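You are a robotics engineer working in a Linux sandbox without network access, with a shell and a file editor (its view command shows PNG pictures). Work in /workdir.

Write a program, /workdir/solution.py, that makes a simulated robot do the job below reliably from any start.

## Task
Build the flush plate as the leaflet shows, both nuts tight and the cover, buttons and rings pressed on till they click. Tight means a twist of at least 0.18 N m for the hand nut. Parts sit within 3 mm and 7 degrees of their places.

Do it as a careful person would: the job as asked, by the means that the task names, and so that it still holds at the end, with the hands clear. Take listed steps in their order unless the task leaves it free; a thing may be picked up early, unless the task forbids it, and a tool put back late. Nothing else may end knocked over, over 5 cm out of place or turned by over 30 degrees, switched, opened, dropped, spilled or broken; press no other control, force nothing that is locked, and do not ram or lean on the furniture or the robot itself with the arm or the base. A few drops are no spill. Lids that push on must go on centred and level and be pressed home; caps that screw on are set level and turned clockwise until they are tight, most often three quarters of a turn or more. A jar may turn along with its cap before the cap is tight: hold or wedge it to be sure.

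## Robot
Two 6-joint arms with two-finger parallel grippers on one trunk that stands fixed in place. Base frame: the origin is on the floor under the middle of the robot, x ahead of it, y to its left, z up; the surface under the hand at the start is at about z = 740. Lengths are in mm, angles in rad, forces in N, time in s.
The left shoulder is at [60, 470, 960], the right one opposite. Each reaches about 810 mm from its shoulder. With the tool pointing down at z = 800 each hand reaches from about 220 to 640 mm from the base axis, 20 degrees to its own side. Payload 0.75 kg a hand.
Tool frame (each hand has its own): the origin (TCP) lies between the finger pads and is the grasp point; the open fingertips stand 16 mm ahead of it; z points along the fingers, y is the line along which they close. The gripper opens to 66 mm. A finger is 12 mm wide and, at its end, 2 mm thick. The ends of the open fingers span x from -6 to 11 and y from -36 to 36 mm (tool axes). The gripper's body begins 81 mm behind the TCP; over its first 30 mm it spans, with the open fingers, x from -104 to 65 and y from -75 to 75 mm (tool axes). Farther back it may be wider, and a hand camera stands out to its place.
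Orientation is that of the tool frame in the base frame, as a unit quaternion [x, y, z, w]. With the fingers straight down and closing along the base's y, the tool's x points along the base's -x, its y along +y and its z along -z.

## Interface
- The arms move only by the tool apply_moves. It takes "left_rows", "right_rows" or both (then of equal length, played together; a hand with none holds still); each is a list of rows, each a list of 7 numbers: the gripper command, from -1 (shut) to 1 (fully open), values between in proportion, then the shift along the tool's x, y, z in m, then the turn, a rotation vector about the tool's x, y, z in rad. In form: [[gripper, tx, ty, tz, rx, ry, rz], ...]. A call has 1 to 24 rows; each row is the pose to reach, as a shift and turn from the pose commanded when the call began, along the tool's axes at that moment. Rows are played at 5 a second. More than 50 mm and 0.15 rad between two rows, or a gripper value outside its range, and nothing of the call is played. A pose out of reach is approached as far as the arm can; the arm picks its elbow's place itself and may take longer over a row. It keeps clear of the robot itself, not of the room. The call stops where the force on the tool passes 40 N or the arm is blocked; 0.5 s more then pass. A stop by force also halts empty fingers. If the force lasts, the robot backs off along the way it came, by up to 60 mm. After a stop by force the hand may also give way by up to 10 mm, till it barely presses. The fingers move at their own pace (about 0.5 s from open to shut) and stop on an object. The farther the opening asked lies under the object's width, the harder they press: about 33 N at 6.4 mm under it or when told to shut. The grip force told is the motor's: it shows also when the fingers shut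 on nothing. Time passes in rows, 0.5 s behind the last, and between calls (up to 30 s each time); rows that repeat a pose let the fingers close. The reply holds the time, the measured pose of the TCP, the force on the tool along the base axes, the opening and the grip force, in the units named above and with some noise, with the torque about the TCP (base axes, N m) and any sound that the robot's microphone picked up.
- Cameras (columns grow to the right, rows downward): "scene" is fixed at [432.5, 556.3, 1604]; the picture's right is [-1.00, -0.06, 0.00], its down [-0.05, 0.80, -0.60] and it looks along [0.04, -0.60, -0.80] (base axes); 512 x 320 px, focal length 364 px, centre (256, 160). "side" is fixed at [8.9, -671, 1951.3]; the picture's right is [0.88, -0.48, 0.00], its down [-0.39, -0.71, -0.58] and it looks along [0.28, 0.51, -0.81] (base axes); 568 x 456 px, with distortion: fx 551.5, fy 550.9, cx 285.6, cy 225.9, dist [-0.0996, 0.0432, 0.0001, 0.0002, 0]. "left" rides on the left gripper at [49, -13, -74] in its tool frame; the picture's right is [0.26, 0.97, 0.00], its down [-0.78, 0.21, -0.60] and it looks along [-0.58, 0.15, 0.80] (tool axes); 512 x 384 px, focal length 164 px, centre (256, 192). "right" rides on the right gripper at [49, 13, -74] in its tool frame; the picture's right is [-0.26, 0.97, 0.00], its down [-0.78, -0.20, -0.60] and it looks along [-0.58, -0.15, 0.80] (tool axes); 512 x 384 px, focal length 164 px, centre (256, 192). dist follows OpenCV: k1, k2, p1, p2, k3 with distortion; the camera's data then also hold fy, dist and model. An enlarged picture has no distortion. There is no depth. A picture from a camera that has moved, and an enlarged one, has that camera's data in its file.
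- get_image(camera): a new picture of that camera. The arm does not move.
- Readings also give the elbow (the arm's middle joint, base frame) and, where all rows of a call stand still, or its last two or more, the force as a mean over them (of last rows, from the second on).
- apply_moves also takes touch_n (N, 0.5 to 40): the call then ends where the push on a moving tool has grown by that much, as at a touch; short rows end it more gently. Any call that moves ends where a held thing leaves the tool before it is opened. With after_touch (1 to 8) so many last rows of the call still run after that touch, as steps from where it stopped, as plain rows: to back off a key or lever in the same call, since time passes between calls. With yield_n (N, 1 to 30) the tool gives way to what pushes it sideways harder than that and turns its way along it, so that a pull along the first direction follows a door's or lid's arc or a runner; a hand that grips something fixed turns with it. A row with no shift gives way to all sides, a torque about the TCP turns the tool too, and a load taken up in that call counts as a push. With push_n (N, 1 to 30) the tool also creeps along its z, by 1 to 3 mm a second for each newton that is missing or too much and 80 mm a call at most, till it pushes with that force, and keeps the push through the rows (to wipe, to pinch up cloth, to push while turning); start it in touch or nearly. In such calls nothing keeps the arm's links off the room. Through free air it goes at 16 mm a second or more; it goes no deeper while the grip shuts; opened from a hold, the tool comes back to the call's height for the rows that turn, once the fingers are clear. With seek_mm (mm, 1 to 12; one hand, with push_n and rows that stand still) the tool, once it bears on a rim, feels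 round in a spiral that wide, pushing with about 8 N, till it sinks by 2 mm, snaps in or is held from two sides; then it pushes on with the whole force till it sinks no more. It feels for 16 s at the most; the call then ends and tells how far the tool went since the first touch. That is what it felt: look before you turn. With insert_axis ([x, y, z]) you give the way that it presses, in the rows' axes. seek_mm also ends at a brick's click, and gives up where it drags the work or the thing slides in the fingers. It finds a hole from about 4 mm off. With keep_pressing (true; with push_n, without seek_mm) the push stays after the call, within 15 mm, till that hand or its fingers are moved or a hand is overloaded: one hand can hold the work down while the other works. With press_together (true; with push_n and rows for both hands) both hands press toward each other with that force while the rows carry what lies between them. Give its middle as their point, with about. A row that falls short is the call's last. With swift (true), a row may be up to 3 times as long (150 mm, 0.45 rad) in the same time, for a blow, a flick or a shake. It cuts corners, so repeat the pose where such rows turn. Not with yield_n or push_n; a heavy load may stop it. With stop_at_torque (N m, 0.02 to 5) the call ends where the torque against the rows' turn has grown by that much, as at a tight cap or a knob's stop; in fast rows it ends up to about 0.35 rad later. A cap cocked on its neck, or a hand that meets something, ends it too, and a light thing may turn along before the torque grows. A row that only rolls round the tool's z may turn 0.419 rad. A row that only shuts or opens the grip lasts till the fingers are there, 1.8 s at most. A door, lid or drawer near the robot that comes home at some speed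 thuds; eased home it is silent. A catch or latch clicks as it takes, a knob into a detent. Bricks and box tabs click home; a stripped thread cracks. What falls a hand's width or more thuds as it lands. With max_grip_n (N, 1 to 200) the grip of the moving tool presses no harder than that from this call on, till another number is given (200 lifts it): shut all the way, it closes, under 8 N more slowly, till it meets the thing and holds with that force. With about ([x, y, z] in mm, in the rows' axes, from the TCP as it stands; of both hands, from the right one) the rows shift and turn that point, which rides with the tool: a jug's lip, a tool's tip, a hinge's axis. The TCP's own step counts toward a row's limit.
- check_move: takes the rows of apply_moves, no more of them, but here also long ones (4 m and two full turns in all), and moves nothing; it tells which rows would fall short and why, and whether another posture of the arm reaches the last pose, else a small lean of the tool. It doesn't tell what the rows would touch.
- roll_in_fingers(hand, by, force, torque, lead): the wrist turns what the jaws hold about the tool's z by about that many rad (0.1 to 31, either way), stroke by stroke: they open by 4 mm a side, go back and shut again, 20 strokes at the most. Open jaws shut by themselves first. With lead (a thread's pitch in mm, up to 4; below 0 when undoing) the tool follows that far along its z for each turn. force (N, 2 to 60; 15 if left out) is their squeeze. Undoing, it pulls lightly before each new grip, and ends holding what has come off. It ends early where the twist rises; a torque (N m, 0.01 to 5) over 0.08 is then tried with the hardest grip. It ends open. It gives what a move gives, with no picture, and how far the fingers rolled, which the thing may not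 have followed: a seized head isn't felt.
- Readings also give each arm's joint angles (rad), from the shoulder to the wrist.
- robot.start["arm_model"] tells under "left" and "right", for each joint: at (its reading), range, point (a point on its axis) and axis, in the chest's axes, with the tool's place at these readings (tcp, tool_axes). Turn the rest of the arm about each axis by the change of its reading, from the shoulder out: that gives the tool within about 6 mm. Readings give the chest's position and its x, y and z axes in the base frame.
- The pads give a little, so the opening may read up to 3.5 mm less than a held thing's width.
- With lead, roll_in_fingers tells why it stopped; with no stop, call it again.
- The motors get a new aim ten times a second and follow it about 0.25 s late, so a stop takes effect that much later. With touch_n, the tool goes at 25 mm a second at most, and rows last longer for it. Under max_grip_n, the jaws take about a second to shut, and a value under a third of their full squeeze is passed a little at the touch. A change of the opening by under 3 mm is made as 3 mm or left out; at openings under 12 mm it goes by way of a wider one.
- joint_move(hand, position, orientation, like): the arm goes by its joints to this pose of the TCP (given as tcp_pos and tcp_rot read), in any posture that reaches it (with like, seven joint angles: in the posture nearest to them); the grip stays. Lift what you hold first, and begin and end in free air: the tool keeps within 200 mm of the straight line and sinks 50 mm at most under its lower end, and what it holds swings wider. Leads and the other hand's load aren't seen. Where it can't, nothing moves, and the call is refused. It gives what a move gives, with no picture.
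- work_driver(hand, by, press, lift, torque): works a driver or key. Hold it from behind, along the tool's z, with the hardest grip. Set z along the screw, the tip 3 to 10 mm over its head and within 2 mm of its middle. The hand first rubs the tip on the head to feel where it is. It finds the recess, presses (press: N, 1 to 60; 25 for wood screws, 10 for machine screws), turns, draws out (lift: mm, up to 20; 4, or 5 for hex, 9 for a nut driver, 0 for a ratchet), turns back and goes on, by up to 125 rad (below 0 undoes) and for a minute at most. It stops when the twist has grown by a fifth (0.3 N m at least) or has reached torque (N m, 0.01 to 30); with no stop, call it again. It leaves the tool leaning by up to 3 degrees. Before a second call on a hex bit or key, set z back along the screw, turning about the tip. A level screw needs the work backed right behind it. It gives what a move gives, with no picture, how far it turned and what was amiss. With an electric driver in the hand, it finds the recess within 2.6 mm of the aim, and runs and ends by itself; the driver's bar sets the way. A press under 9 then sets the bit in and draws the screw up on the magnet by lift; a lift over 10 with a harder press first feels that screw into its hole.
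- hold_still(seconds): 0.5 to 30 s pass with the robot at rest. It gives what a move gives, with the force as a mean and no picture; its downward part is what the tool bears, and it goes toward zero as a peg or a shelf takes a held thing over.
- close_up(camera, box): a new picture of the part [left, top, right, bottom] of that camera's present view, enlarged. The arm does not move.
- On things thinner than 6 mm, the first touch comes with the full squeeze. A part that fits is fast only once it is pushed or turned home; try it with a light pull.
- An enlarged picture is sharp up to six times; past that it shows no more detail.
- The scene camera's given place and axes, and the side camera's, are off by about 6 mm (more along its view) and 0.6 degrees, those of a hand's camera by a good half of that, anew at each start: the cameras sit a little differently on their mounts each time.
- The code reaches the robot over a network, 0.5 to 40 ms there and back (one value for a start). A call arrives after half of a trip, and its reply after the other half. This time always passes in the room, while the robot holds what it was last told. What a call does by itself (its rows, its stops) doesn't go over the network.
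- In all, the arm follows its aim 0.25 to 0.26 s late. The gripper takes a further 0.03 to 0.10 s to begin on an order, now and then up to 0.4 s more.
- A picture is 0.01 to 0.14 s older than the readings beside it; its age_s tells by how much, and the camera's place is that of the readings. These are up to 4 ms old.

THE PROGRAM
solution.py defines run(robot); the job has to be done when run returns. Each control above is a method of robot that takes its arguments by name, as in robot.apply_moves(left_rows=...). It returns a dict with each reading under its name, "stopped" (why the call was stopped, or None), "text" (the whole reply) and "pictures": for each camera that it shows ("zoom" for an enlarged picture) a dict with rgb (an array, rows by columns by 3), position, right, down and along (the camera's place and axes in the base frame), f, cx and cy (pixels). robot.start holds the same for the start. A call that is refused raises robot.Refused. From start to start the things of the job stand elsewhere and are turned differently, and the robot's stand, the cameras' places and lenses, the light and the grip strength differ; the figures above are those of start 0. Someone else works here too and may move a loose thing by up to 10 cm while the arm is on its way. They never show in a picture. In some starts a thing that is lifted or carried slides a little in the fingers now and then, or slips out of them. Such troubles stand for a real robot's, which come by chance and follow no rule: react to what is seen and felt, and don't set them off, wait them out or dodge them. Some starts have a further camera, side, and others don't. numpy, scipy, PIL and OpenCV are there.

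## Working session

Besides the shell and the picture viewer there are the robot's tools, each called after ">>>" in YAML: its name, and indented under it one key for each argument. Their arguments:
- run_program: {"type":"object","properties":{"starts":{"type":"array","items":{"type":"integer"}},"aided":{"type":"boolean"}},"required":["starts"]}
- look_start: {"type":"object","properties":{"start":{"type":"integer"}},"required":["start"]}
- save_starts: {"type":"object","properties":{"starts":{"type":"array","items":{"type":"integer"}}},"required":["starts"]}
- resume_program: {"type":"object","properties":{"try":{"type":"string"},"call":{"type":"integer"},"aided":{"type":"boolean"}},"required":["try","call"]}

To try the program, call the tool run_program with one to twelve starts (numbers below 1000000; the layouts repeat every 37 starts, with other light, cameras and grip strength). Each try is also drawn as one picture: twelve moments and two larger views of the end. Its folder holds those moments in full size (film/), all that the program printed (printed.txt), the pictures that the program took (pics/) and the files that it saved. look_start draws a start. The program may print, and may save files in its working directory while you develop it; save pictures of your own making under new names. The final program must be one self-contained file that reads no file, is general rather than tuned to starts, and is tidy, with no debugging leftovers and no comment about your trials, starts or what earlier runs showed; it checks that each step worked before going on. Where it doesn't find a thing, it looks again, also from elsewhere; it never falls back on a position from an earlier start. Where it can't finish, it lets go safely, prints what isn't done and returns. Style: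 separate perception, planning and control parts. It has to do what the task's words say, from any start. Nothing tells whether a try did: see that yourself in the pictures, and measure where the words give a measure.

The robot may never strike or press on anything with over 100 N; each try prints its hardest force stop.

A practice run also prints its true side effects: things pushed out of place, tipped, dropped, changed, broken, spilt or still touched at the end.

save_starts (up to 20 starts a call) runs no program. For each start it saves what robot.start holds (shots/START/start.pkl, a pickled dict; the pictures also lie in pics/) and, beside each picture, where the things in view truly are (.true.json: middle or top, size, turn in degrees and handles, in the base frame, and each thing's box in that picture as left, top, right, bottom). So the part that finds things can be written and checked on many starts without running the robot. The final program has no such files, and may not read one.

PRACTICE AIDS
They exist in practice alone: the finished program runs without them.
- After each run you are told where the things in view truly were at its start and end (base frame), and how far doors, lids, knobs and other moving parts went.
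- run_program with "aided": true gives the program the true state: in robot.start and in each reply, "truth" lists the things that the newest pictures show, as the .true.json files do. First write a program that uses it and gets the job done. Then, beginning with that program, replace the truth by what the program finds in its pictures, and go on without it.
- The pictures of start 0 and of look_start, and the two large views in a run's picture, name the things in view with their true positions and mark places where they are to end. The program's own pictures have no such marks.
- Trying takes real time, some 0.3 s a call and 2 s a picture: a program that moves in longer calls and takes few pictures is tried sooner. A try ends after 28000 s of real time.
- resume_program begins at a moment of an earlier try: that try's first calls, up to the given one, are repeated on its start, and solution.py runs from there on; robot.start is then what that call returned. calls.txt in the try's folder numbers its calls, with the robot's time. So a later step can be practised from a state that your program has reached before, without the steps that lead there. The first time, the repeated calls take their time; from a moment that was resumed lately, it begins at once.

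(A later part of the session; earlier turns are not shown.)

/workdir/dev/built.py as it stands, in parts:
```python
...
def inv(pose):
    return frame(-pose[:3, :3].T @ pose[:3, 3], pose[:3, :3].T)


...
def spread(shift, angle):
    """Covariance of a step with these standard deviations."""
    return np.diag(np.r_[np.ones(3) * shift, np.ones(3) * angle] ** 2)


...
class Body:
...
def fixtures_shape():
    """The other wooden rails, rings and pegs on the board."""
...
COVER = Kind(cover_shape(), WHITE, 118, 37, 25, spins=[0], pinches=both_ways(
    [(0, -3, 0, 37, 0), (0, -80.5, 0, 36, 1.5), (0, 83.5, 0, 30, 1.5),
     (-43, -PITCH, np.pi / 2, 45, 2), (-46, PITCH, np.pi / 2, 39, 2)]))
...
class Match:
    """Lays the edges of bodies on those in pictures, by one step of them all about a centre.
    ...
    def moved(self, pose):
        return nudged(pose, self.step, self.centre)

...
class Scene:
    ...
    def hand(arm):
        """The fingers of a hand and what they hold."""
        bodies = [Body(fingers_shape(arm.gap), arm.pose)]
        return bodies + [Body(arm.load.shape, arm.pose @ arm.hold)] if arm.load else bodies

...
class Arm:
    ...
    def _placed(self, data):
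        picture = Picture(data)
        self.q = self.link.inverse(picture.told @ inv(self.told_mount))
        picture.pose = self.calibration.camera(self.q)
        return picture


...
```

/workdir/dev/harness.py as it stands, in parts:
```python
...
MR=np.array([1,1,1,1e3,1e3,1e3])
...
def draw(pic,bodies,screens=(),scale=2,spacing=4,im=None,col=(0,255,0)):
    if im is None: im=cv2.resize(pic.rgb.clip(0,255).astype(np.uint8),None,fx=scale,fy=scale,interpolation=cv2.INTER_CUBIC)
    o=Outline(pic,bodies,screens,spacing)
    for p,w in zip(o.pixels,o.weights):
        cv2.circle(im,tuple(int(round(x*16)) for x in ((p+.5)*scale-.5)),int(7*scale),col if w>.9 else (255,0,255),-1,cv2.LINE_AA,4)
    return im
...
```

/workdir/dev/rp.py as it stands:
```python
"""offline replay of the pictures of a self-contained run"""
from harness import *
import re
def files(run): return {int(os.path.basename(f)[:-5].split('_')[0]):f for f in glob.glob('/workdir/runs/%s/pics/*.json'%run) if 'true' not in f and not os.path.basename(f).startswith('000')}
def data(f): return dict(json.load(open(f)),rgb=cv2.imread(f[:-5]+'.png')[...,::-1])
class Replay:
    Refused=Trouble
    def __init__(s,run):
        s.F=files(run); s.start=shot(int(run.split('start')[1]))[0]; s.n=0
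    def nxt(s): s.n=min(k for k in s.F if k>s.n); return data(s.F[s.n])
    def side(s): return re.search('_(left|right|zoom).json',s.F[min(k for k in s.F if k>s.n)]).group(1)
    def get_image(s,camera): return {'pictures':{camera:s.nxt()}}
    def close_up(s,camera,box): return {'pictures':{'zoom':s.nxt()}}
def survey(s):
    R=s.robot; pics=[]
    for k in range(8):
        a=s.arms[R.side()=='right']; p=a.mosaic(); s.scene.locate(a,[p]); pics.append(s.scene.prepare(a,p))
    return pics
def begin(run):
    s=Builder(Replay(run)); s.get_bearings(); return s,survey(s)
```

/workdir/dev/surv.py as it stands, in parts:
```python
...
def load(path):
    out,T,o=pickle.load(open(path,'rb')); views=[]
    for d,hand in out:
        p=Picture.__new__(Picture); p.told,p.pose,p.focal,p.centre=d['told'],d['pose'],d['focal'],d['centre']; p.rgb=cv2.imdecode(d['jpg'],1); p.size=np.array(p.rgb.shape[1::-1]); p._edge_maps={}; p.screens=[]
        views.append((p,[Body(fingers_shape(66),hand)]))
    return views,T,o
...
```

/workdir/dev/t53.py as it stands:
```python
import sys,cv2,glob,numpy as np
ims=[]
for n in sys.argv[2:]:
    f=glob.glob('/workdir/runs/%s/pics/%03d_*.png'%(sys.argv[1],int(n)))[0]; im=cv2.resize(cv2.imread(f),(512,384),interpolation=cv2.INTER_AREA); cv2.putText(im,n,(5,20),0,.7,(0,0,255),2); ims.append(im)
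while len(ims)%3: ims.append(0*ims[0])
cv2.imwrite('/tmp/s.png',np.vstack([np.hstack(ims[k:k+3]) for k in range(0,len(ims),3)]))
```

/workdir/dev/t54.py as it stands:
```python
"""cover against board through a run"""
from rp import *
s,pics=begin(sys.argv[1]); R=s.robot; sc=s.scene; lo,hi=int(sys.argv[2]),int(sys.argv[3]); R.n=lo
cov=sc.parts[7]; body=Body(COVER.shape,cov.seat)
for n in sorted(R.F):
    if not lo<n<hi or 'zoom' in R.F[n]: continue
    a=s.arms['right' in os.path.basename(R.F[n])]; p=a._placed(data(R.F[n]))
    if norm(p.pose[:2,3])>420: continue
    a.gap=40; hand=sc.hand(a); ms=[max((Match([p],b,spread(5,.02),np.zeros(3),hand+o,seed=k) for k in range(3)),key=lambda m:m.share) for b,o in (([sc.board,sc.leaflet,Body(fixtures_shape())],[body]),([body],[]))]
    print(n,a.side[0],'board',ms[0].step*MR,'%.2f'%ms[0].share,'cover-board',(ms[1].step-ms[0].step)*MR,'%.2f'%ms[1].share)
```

View /tmp/s.png

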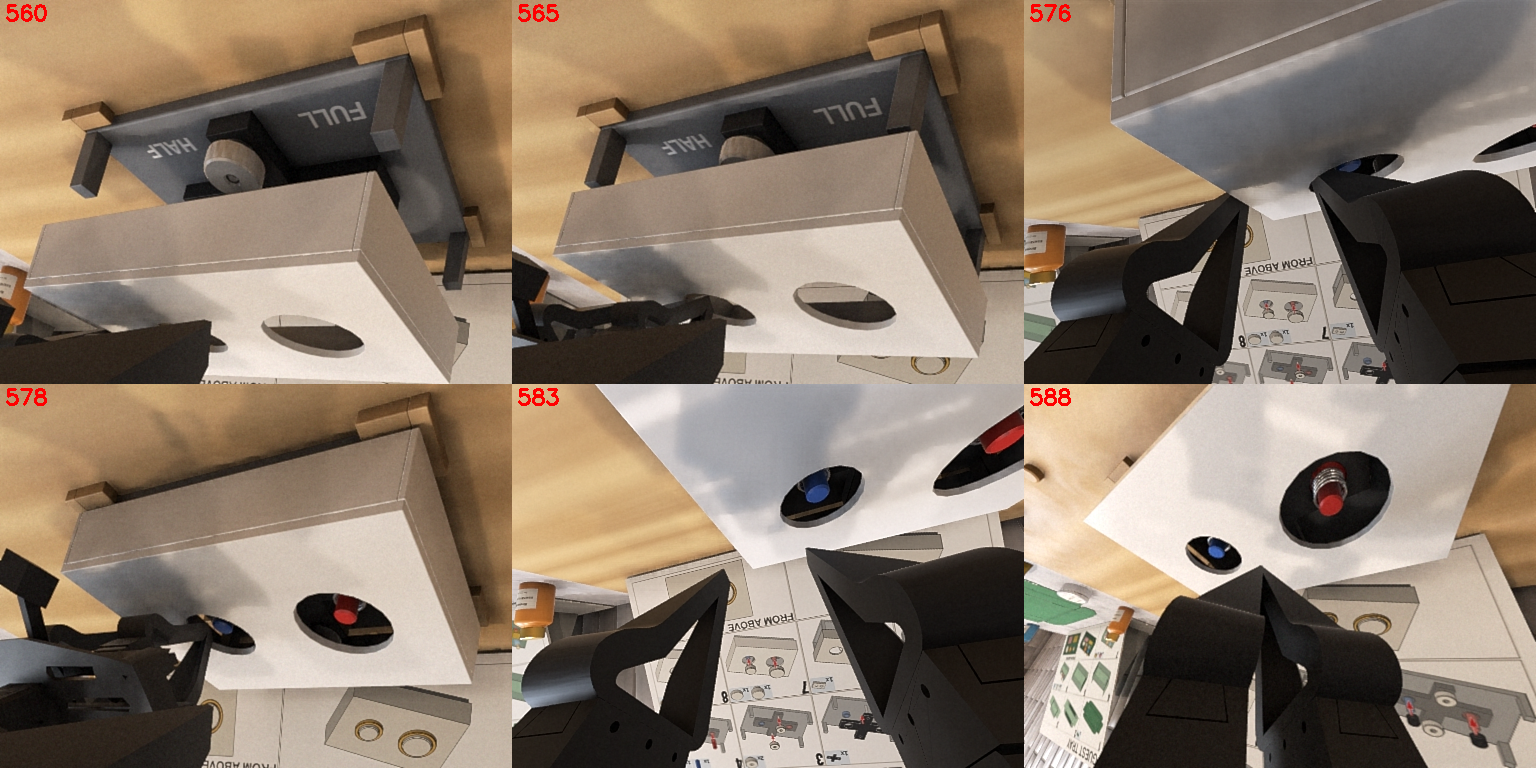

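```bash
cd /workdir/dev; PYTHONPATH=$PYTHONPATH:. python t54.py 056_start322 650 900;  ls ../runs/056_start322/pics/*.png | sed 's/.*pics\///' | awk -F_ '$1>=620' | tr '\n' ' '
```

```text
652 r board [-5.61 -6.25 -0.9   3.37 20.68  2.61] 0.56 cover-board [  0.47  13.24   2.91   4.1  -12.35  -8.23] 0.90
660 r board [ 3.62  0.01  6.06 -7.1  20.26 11.97] 0.54 cover-board [ -8.78   6.76  -3.96  15.02 -13.75 -12.19] 0.90
665 r board [ 3.4   8.14 -2.28  2.26 -1.5   2.89] 0.87 cover-board [-5.04 -5.38  2.83 -0.59  3.23  0.06] 0.60
669 r board [ 3.41  7.95 -2.59  2.95 -1.06  7.52] 0.85 cover-board [-5.39 -3.58  2.4  -4.39  1.38 -4.58] 0.77
677 r board [ 3.13  7.73  0.28 -8.41  8.2   7.46] 0.84 cover-board [ -5.    -3.26  -0.47   6.98 -10.23  -4.93] 0.79
681 r board [ 3.22  6.73 -0.7  -1.49  0.26  6.5 ] 0.88 cover-board [-4.96 -2.16  0.6   1.15 -1.36 -4.08] 0.78
687 l board [ 0.78  2.62 -0.84 -9.71 12.93 14.61] 0.37 cover-board [ -3.     1.11   0.8    7.56 -13.54 -16.07] 0.63
694 l board [  2.79  -3.23  -0.05  -6.39   5.17 -10.06] 0.56 cover-board [-5.09  6.78 -0.39  4.94 -5.34  9.72] 0.66
697 l board [ 2.84  5.34 -9.49 26.97 -0.63 -6.43] 0.53 cover-board [ -5.16   0.57   9.66 -27.74  -1.32  12.02] 0.93
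705 l board [ 6.29  0.53  2.71  1.49 -0.39 -8.67] 0.82 cover-board [-8.59  4.94 -2.21 -2.52 -1.85 11.95] 0.97
708 l board [ 1.82  3.71  2.38 -8.96 -0.18  4.63] 0.64 cover-board [-4.    0.78 -2.51  7.91 -2.84 -2.84] 0.76
713 l board [ 2.35  4.96  0.84 -4.58 -0.18 -1.85] 0.68 cover-board [-4.61 -0.63 -1.    2.89 -1.82  3.26] 0.72
723 l board [ 1.81  4.27  2.18 -6.41  2.21  1.75] 0.58 cover-board [ -3.79   0.43  -3.27  -8.65 -10.44  -2.34] 0.66
727 l board [  9.39   9.56  -0.01  -5.54   2.72 -14.3 ] 0.52 cover-board [-11.51  -4.59   4.64  68.45 -12.86  20.3 ] 0.57
730 l board [ 3.23  3.66  1.47 -6.92  2.99  9.88] 0.82 cover-board [-5.9   0.96  3.16 76.32 -5.31 -5.1 ] 0.58
740 l board [ 3.7   3.8   0.56 -4.66  2.75 10.67] 0.80 cover-board [-6.25  0.99  3.28 61.27 -8.9  -5.93] 0.58
745 r board [-5.69  7.85  4.51 14.63  6.26  0.4 ] 0.91 cover-board [ -1.29  -5.03  -7.85 -10.67  -4.25  -8.78] 0.66
753 r board [-0.83  2.8   6.31  5.18 16.41  9.05] 0.81 cover-board [ -5.82  -0.11 -10.    -0.11 -13.59 -16.88] 0.70
758 r board [ 3.1   6.77 -0.58 -2.36 -0.28  5.23] 0.88 cover-board [-4.88 -3.17  0.7   4.06 -1.1  -2.29] 0.54
762 r board [ 3.38  6.21 -0.16 -2.22  0.27  8.75] 0.87 cover-board [-5.05 -1.41  0.21  2.23 -3.72 -6.7 ] 0.64
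776 r board [ 3.96  7.78 -2.22  2.79  1.45 13.35] 0.87 cover-board [ -9.75  -3.51   3.42 -15.5   -5.47 -11.59] 0.63
780 r board [ 3.22  6.72 -0.54 -1.96  0.69  6.34] 0.88 cover-board [ -8.04  -5.84   8.39 -73.01  -8.92  -6.09] 0.46
786 l board [-0.15  2.25  3.72 10.13 -4.77  7.4 ] 0.74 cover-board [  4.98   4.48   1.96  32.48 -11.5    8.23] 0.35
800 l board [-2.39  1.36  1.56  5.42  0.55  7.45] 0.52 cover-board [ -2.26   2.04  13.1  -33.39 -14.63  -3.7 ] 0.46
804 l board [-2.56 -0.83  1.9  14.07 -0.41 -3.04] 0.75 cover-board [ -2.47   1.27   0.33 -16.11  -1.9  -23.73] 0.66
810 l board [-2.52  4.04 -0.09  1.27  0.83 -2.56] 0.73 cover-board [ -3.9   -5.68   4.77 -25.57   6.36 -32.5 ] 0.66
816 l board [-2.01  4.38 -0.51  1.61 -1.06 -2.1 ] 0.67 cover-board [ -2.81  -5.52   4.15 -31.23  -1.89 -30.54] 0.61
822 l board [-2.99  5.12 -5.4  -7.98 -0.18 -2.7 ] 0.76 cover-board [ -0.92  -3.93   4.27  13.62  10.77 -18.11] 0.81
829 r board [-2.31  3.72 -0.47  2.73 -1.12 -0.73] 0.78 cover-board [ -3.69  -1.28   3.64  -2.24   7.03 -15.73] 0.59
835 r board [-2.51  4.51  4.33 -4.34 12.95 -3.24] 0.82 cover-board [ -3.86  -8.16  -0.96  -5.5    1.1  -22.37] 0.65
841 r board [ -2.25   4.69   1.08  -2.79 -11.95   2.13] 0.76 cover-board [ -2.81  -1.71   0.45   3.65  14.17 -34.23] 0.64
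847 r board [-2.3   4.16  3.5   3.24 -0.45 -2.05] 0.79 cover-board [ 2.3  -4.16 -3.5  -3.24  0.45  2.05] 0.00
856 l board [-1.9  -2.    1.36 10.67 14.59 -6.53] 0.76 cover-board [ -5.6    0.05   5.4  -12.49 -10.52 -30.39] 0.48
859 l board [-3.13 -2.96 -0.82 16.64 -8.73 -6.24] 0.78 cover-board [ -3.93   1.06   5.99 -43.42  15.43 -28.22] 0.65
862 l board [-1.1   4.41  1.26 -3.68  4.07 12.45] 0.66 cover-board [ -4.49  -6.92   2.42  -0.57   6.89 -39.73] 0.70
865 l board [  1.52  -1.58   1.22   1.27 -15.74 -20.77] 0.36 cover-board [-2.   -0.63  7.6  24.05  3.79  0.78] 0.38
873 l board [  1.14  -0.28  -0.71   1.88   4.73 -10.17] 0.54 cover-board [ -7.52  -1.98  10.28  32.85 -12.42 -17.58] 0.46
876 l board [-2.09 -4.67  0.82 12.47 14.59 -4.14] 0.74 cover-board [ -5.36   2.58   3.14 -49.85  -2.53 -37.75] 0.62
879 l board [-4.05  4.87 -5.48 14.5  -5.33 -6.04] 0.76 cover-board [ -3.88  -4.68  17.83   2.9   -9.58 -10.08] 0.59
882 l board [-1.8   2.2   2.98 -4.28  0.23  2.47] 0.68 cover-board [ -2.24  -4.41   2.74  19.3  -19.59 -27.01] 0.57
620_zoom.png 631_left.png 632_zoom.png 635_left.png 636_zoom.png 638_left.png 639_zoom.png 646_left.png 647_zoom.png 652_right.png 653_zoom.png 660_right.png 661_zoom.png 665_right.png 666_zoom.png 669_right.png 670_zoom.png 671_zoom.png 677_right.png 678_zoom.png 681_right.png 682_zoom.png 687_left.png 688_zoom.png 694_left.png 695_zoom.png 697_left.png 698_zoom.png 705_left.png 706_zoom.png 708_left.png 709_zoom.png 713_left.png 714_zoom.png 715_zoom.png 723_left.png 724_zoom.png 727_left.png 728_zoom.png 730_left.png 731_zoom.png 740_left.png 741_zoom.png 745_right.png 746_zoom.png 753_right.png 754_zoom.png 758_right.png 759_zoom.png 762_right.png 763_zoom.png 764_zoom.png 776_right.png 777_zoom.png 780_right.png 781_zoom.png 786_left.png 787_zoom.png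 800_left.png 801_zoom.png 804_left.png 805_zoom.png 806_zoom.png 807_zoom.png 808_zoom.png 810_left.png 811_zoom.png 812_zoom.png 813_zoom.png 814_zoom.png 816_left.png 817_zoom.png 818_zoom.png 819_zoom.png 820_zoom.png 822_left.png 823_zoom.png 824_zoom.png 825_zoom.png 826_zoom.png 829_right.png 830_zoom.png 831_zoom.png 832_zoom.png 833_zoom.png 835_right.png 836_zoom.png 837_zoom.png 838_zoom.png 839_zoom.png 841_right.png 842_zoom.png 843_zoom.png 844_zoom.png 845_zoom.png 847_right.png 848_zoom.png 849_zoom.png 850_zoom.png 851_zoom.png 856_left.png 857_zoom.png 859_left.png 860_zoom.png 862_left.png 863_zoom.png 865_left.png 866_zoom.png 873_left.png 874_zoom.png 876_left.png 877_zoom.png 879_left.png 880_zoom.png 882_left.png 883_zoom.png 
```

View /workdir/runs/056_start322/film.png

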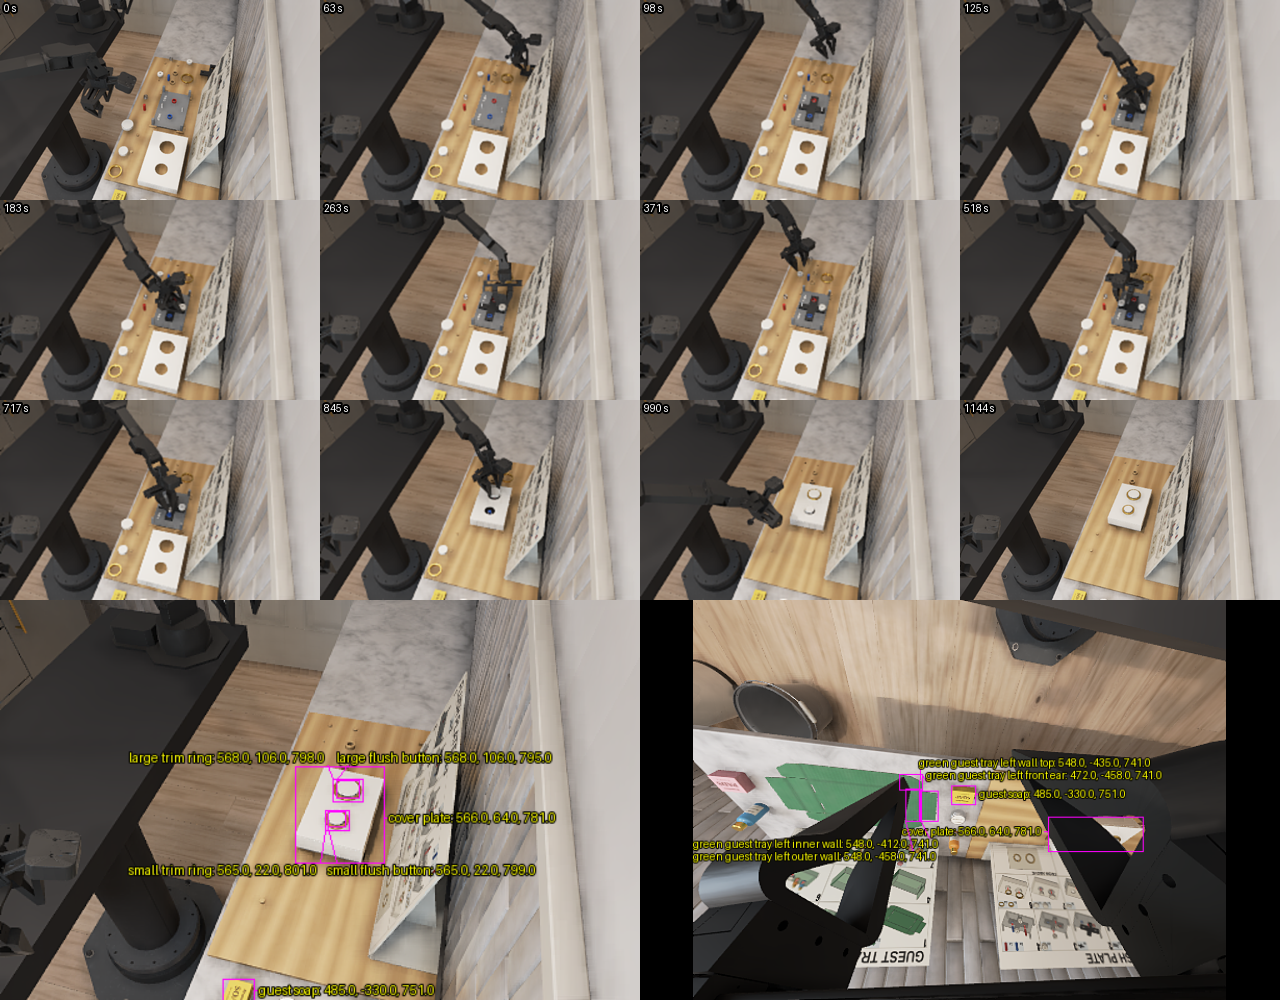

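```bash
cd /workdir/dev; python t53.py 056_start322 759 763 764 776 777 780 781 786 787; grep -n "" ../runs/056_start322/calls.txt | sed -n '745,800p' | awk '{print $2,$4}' | tr '\n' ';'; for n in 762 776 780 786; do python - <<E
import json,glob
f=glob.glob('/workdir/runs/056_start322/pics/${n}_*.json')[0]; d=json.load(open(f)); print(${n},{k:d[k] for k in d if k in('position','along','time','clock','age_s')})
E
done
```

```text
1039.0 apply_moves;1040.1 apply_moves;1041.6 apply_moves;1041.6 get_image;1041.6 close_up;1045.6 apply_moves;1045.6 get_image;1045.6 close_up;1045.6 close_up;1045.6 close_up;1045.6 close_up;1048.8 apply_moves;1048.8 get_image;1048.8 close_up;1048.8 close_up;1048.8 close_up;1048.8 close_up;1052.2 apply_moves;1052.2 get_image;1052.3 close_up;1052.3 close_up;1052.3 close_up;1052.3 close_up;1055.2 apply_moves;1055.2 get_image;1055.2 close_up;1055.2 close_up;1055.2 close_up;1055.2 close_up;1059.0 apply_moves;1064.3 apply_moves;1064.3 get_image;1064.4 close_up;1064.4 close_up;1064.4 close_up;1064.4 close_up;1066.6 apply_moves;1066.6 get_image;1066.7 close_up;1066.7 close_up;1066.7 close_up;1066.7 close_up;1069.8 apply_moves;1069.8 get_image;1069.8 close_up;1069.8 close_up;1069.9 close_up;1069.9 close_up;1072.3 apply_moves;1072.3 get_image;1072.3 close_up;1072.3 close_up;1072.3 close_up;1072.3 close_up;1101.4 apply_moves;1106.8 apply_moves;762 {'position': [503.3, -30.3, 855.3], 'along': [0.8054, 0.5623, -0.1875], 'age_s': 0.02}
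776 {'position': [504.1, -32.2, 832.2], 'along': [0.7974, 0.5717, -0.193], 'age_s': 0.02}
780 {'position': [503.5, -32.2, 869.2], 'along': [0.7931, 0.5768, -0.1956], 'age_s': 0.036}
786 {'position': [491.6, 65.7, 877.4], 'along': [0.8772, -0.3422, -0.3368], 'age_s': 0.048}
```

View /tmp/s.png

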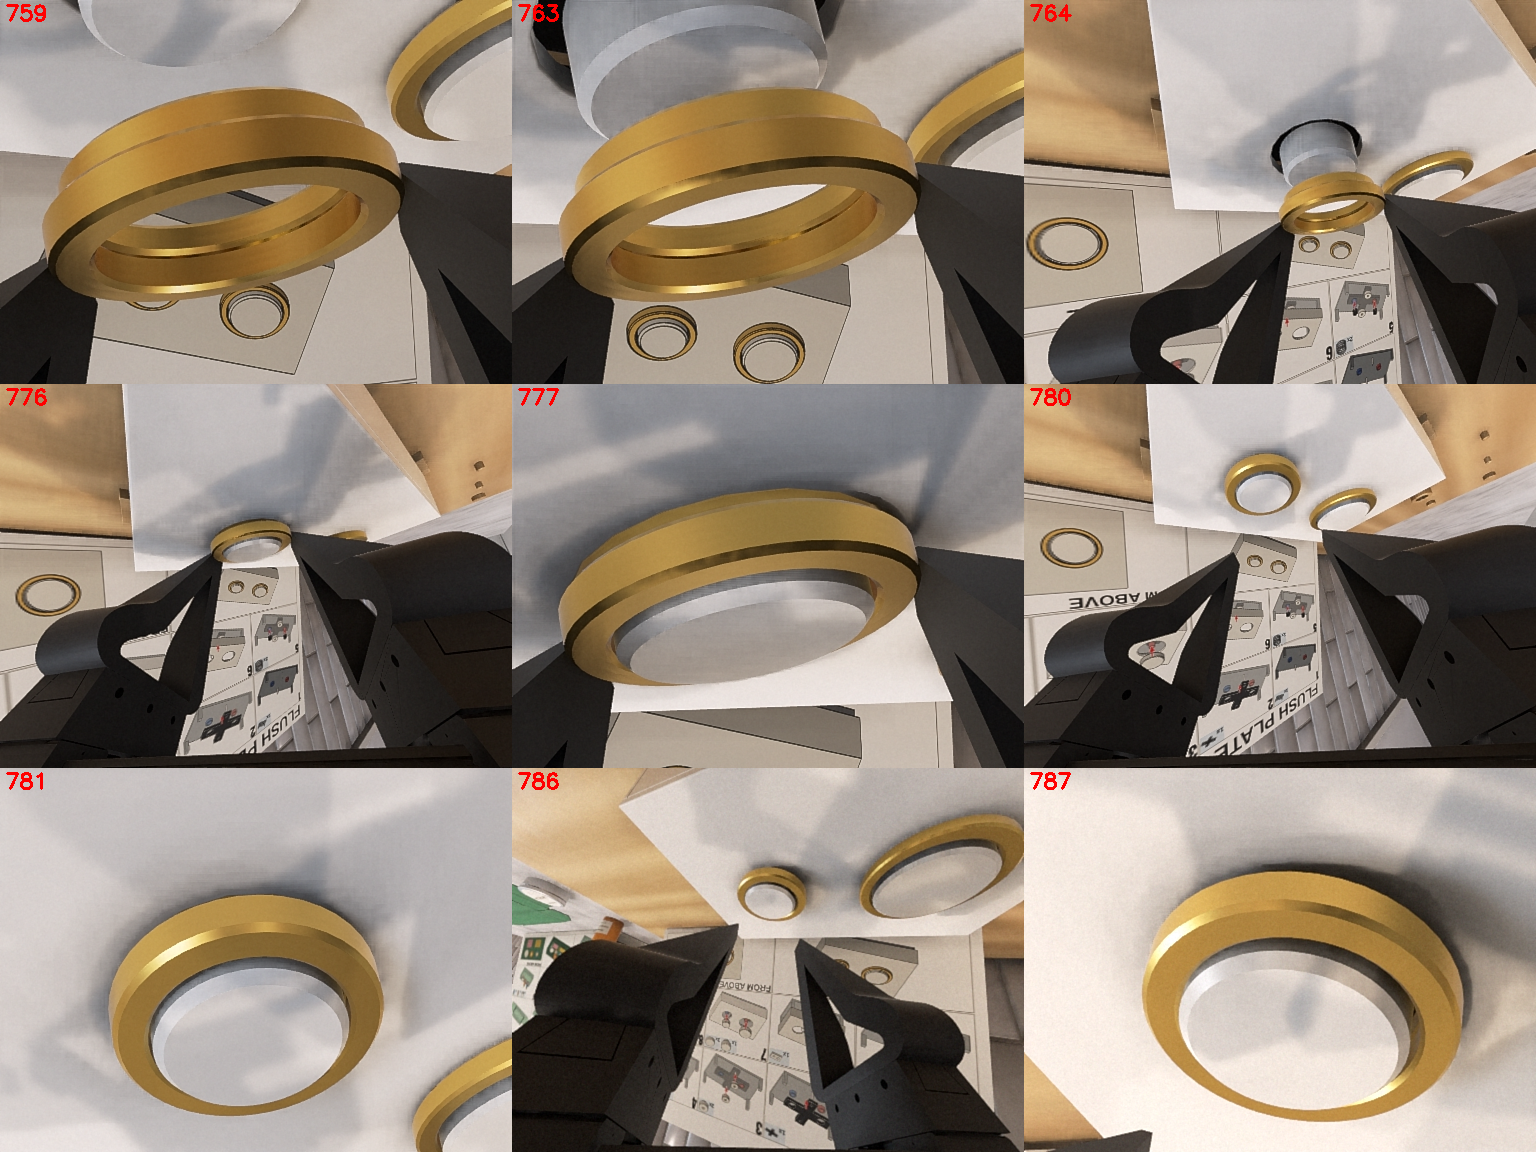

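```bash
cd /workdir/dev; cat > t55.py <<'E'
from rp import *
s,pics=begin(sys.argv[1]); R=s.robot; sc=s.scene
cov=sc.parts[7]; body=Body(COVER.shape,cov.seat); ims=[]
for n in map(int,sys.argv[2:]):
    a=s.arms['right' in os.path.basename(R.F[n])]; p=a._placed(data(R.F[n]))
    a.gap=50; hand=sc.hand(a); B=[sc.board,sc.leaflet,Body(fixtures_shape())]
    m=max((Match([p],B,spread(5,.02),np.zeros(3),hand+[body],seed=k) for k in range(6)),key=lambda m:m.share)
    p.pose=inv(m.moved(np.eye(4)))@p.pose
    bodies=[body]+[Body(q.kind.shape,q.seat) for q in sc.parts[8:11]]
    c=max((Match([p],bodies,spread(4,.03),np.array([0,0,0.]),hand,seed=k) for k in range(10)),key=lambda m:m.share)
    print(n,'%.2f'%m.share,c.step*MR,'%.2f'%c.share)
    im=draw(p,B+bodies,scale=3,spacing=8); ims.append(im[:700,200:1300])
while len(ims)%2: ims.append(0*ims[0])
cv2.imwrite('/tmp/s.png',cv2.resize(np.vstack([np.hstack(ims[k:k+2]) for k in range(0,len(ims),2)]),None,fx=.8,fy=.8,interpolation=cv2.INTER_AREA)[...,::-1])
E
PYTHONPATH=$PYTHONPATH:. python t55.py 056_start322 758 762 776 780 786 800
```

```text
758 0.87 [-5.06 -1.93  0.7  -0.64 -0.65 -5.89] 0.74
762 0.86 [-5.58 -1.53  0.59 -1.45  0.04 -9.7 ] 0.75
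776 0.89 [ -5.78  -3.23   2.19  -3.94  -3.25 -10.72] 0.75
780 0.91 [-5.13 -2.26  0.76  2.12 -5.33 -8.08] 0.73
786 0.75 [ -2.1    1.63  -2.64 -10.91   3.48  -9.39] 0.76
800 0.56 [  -1.99   -1.34    8.79 -102.23   -1.64  -16.91] 0.70
```

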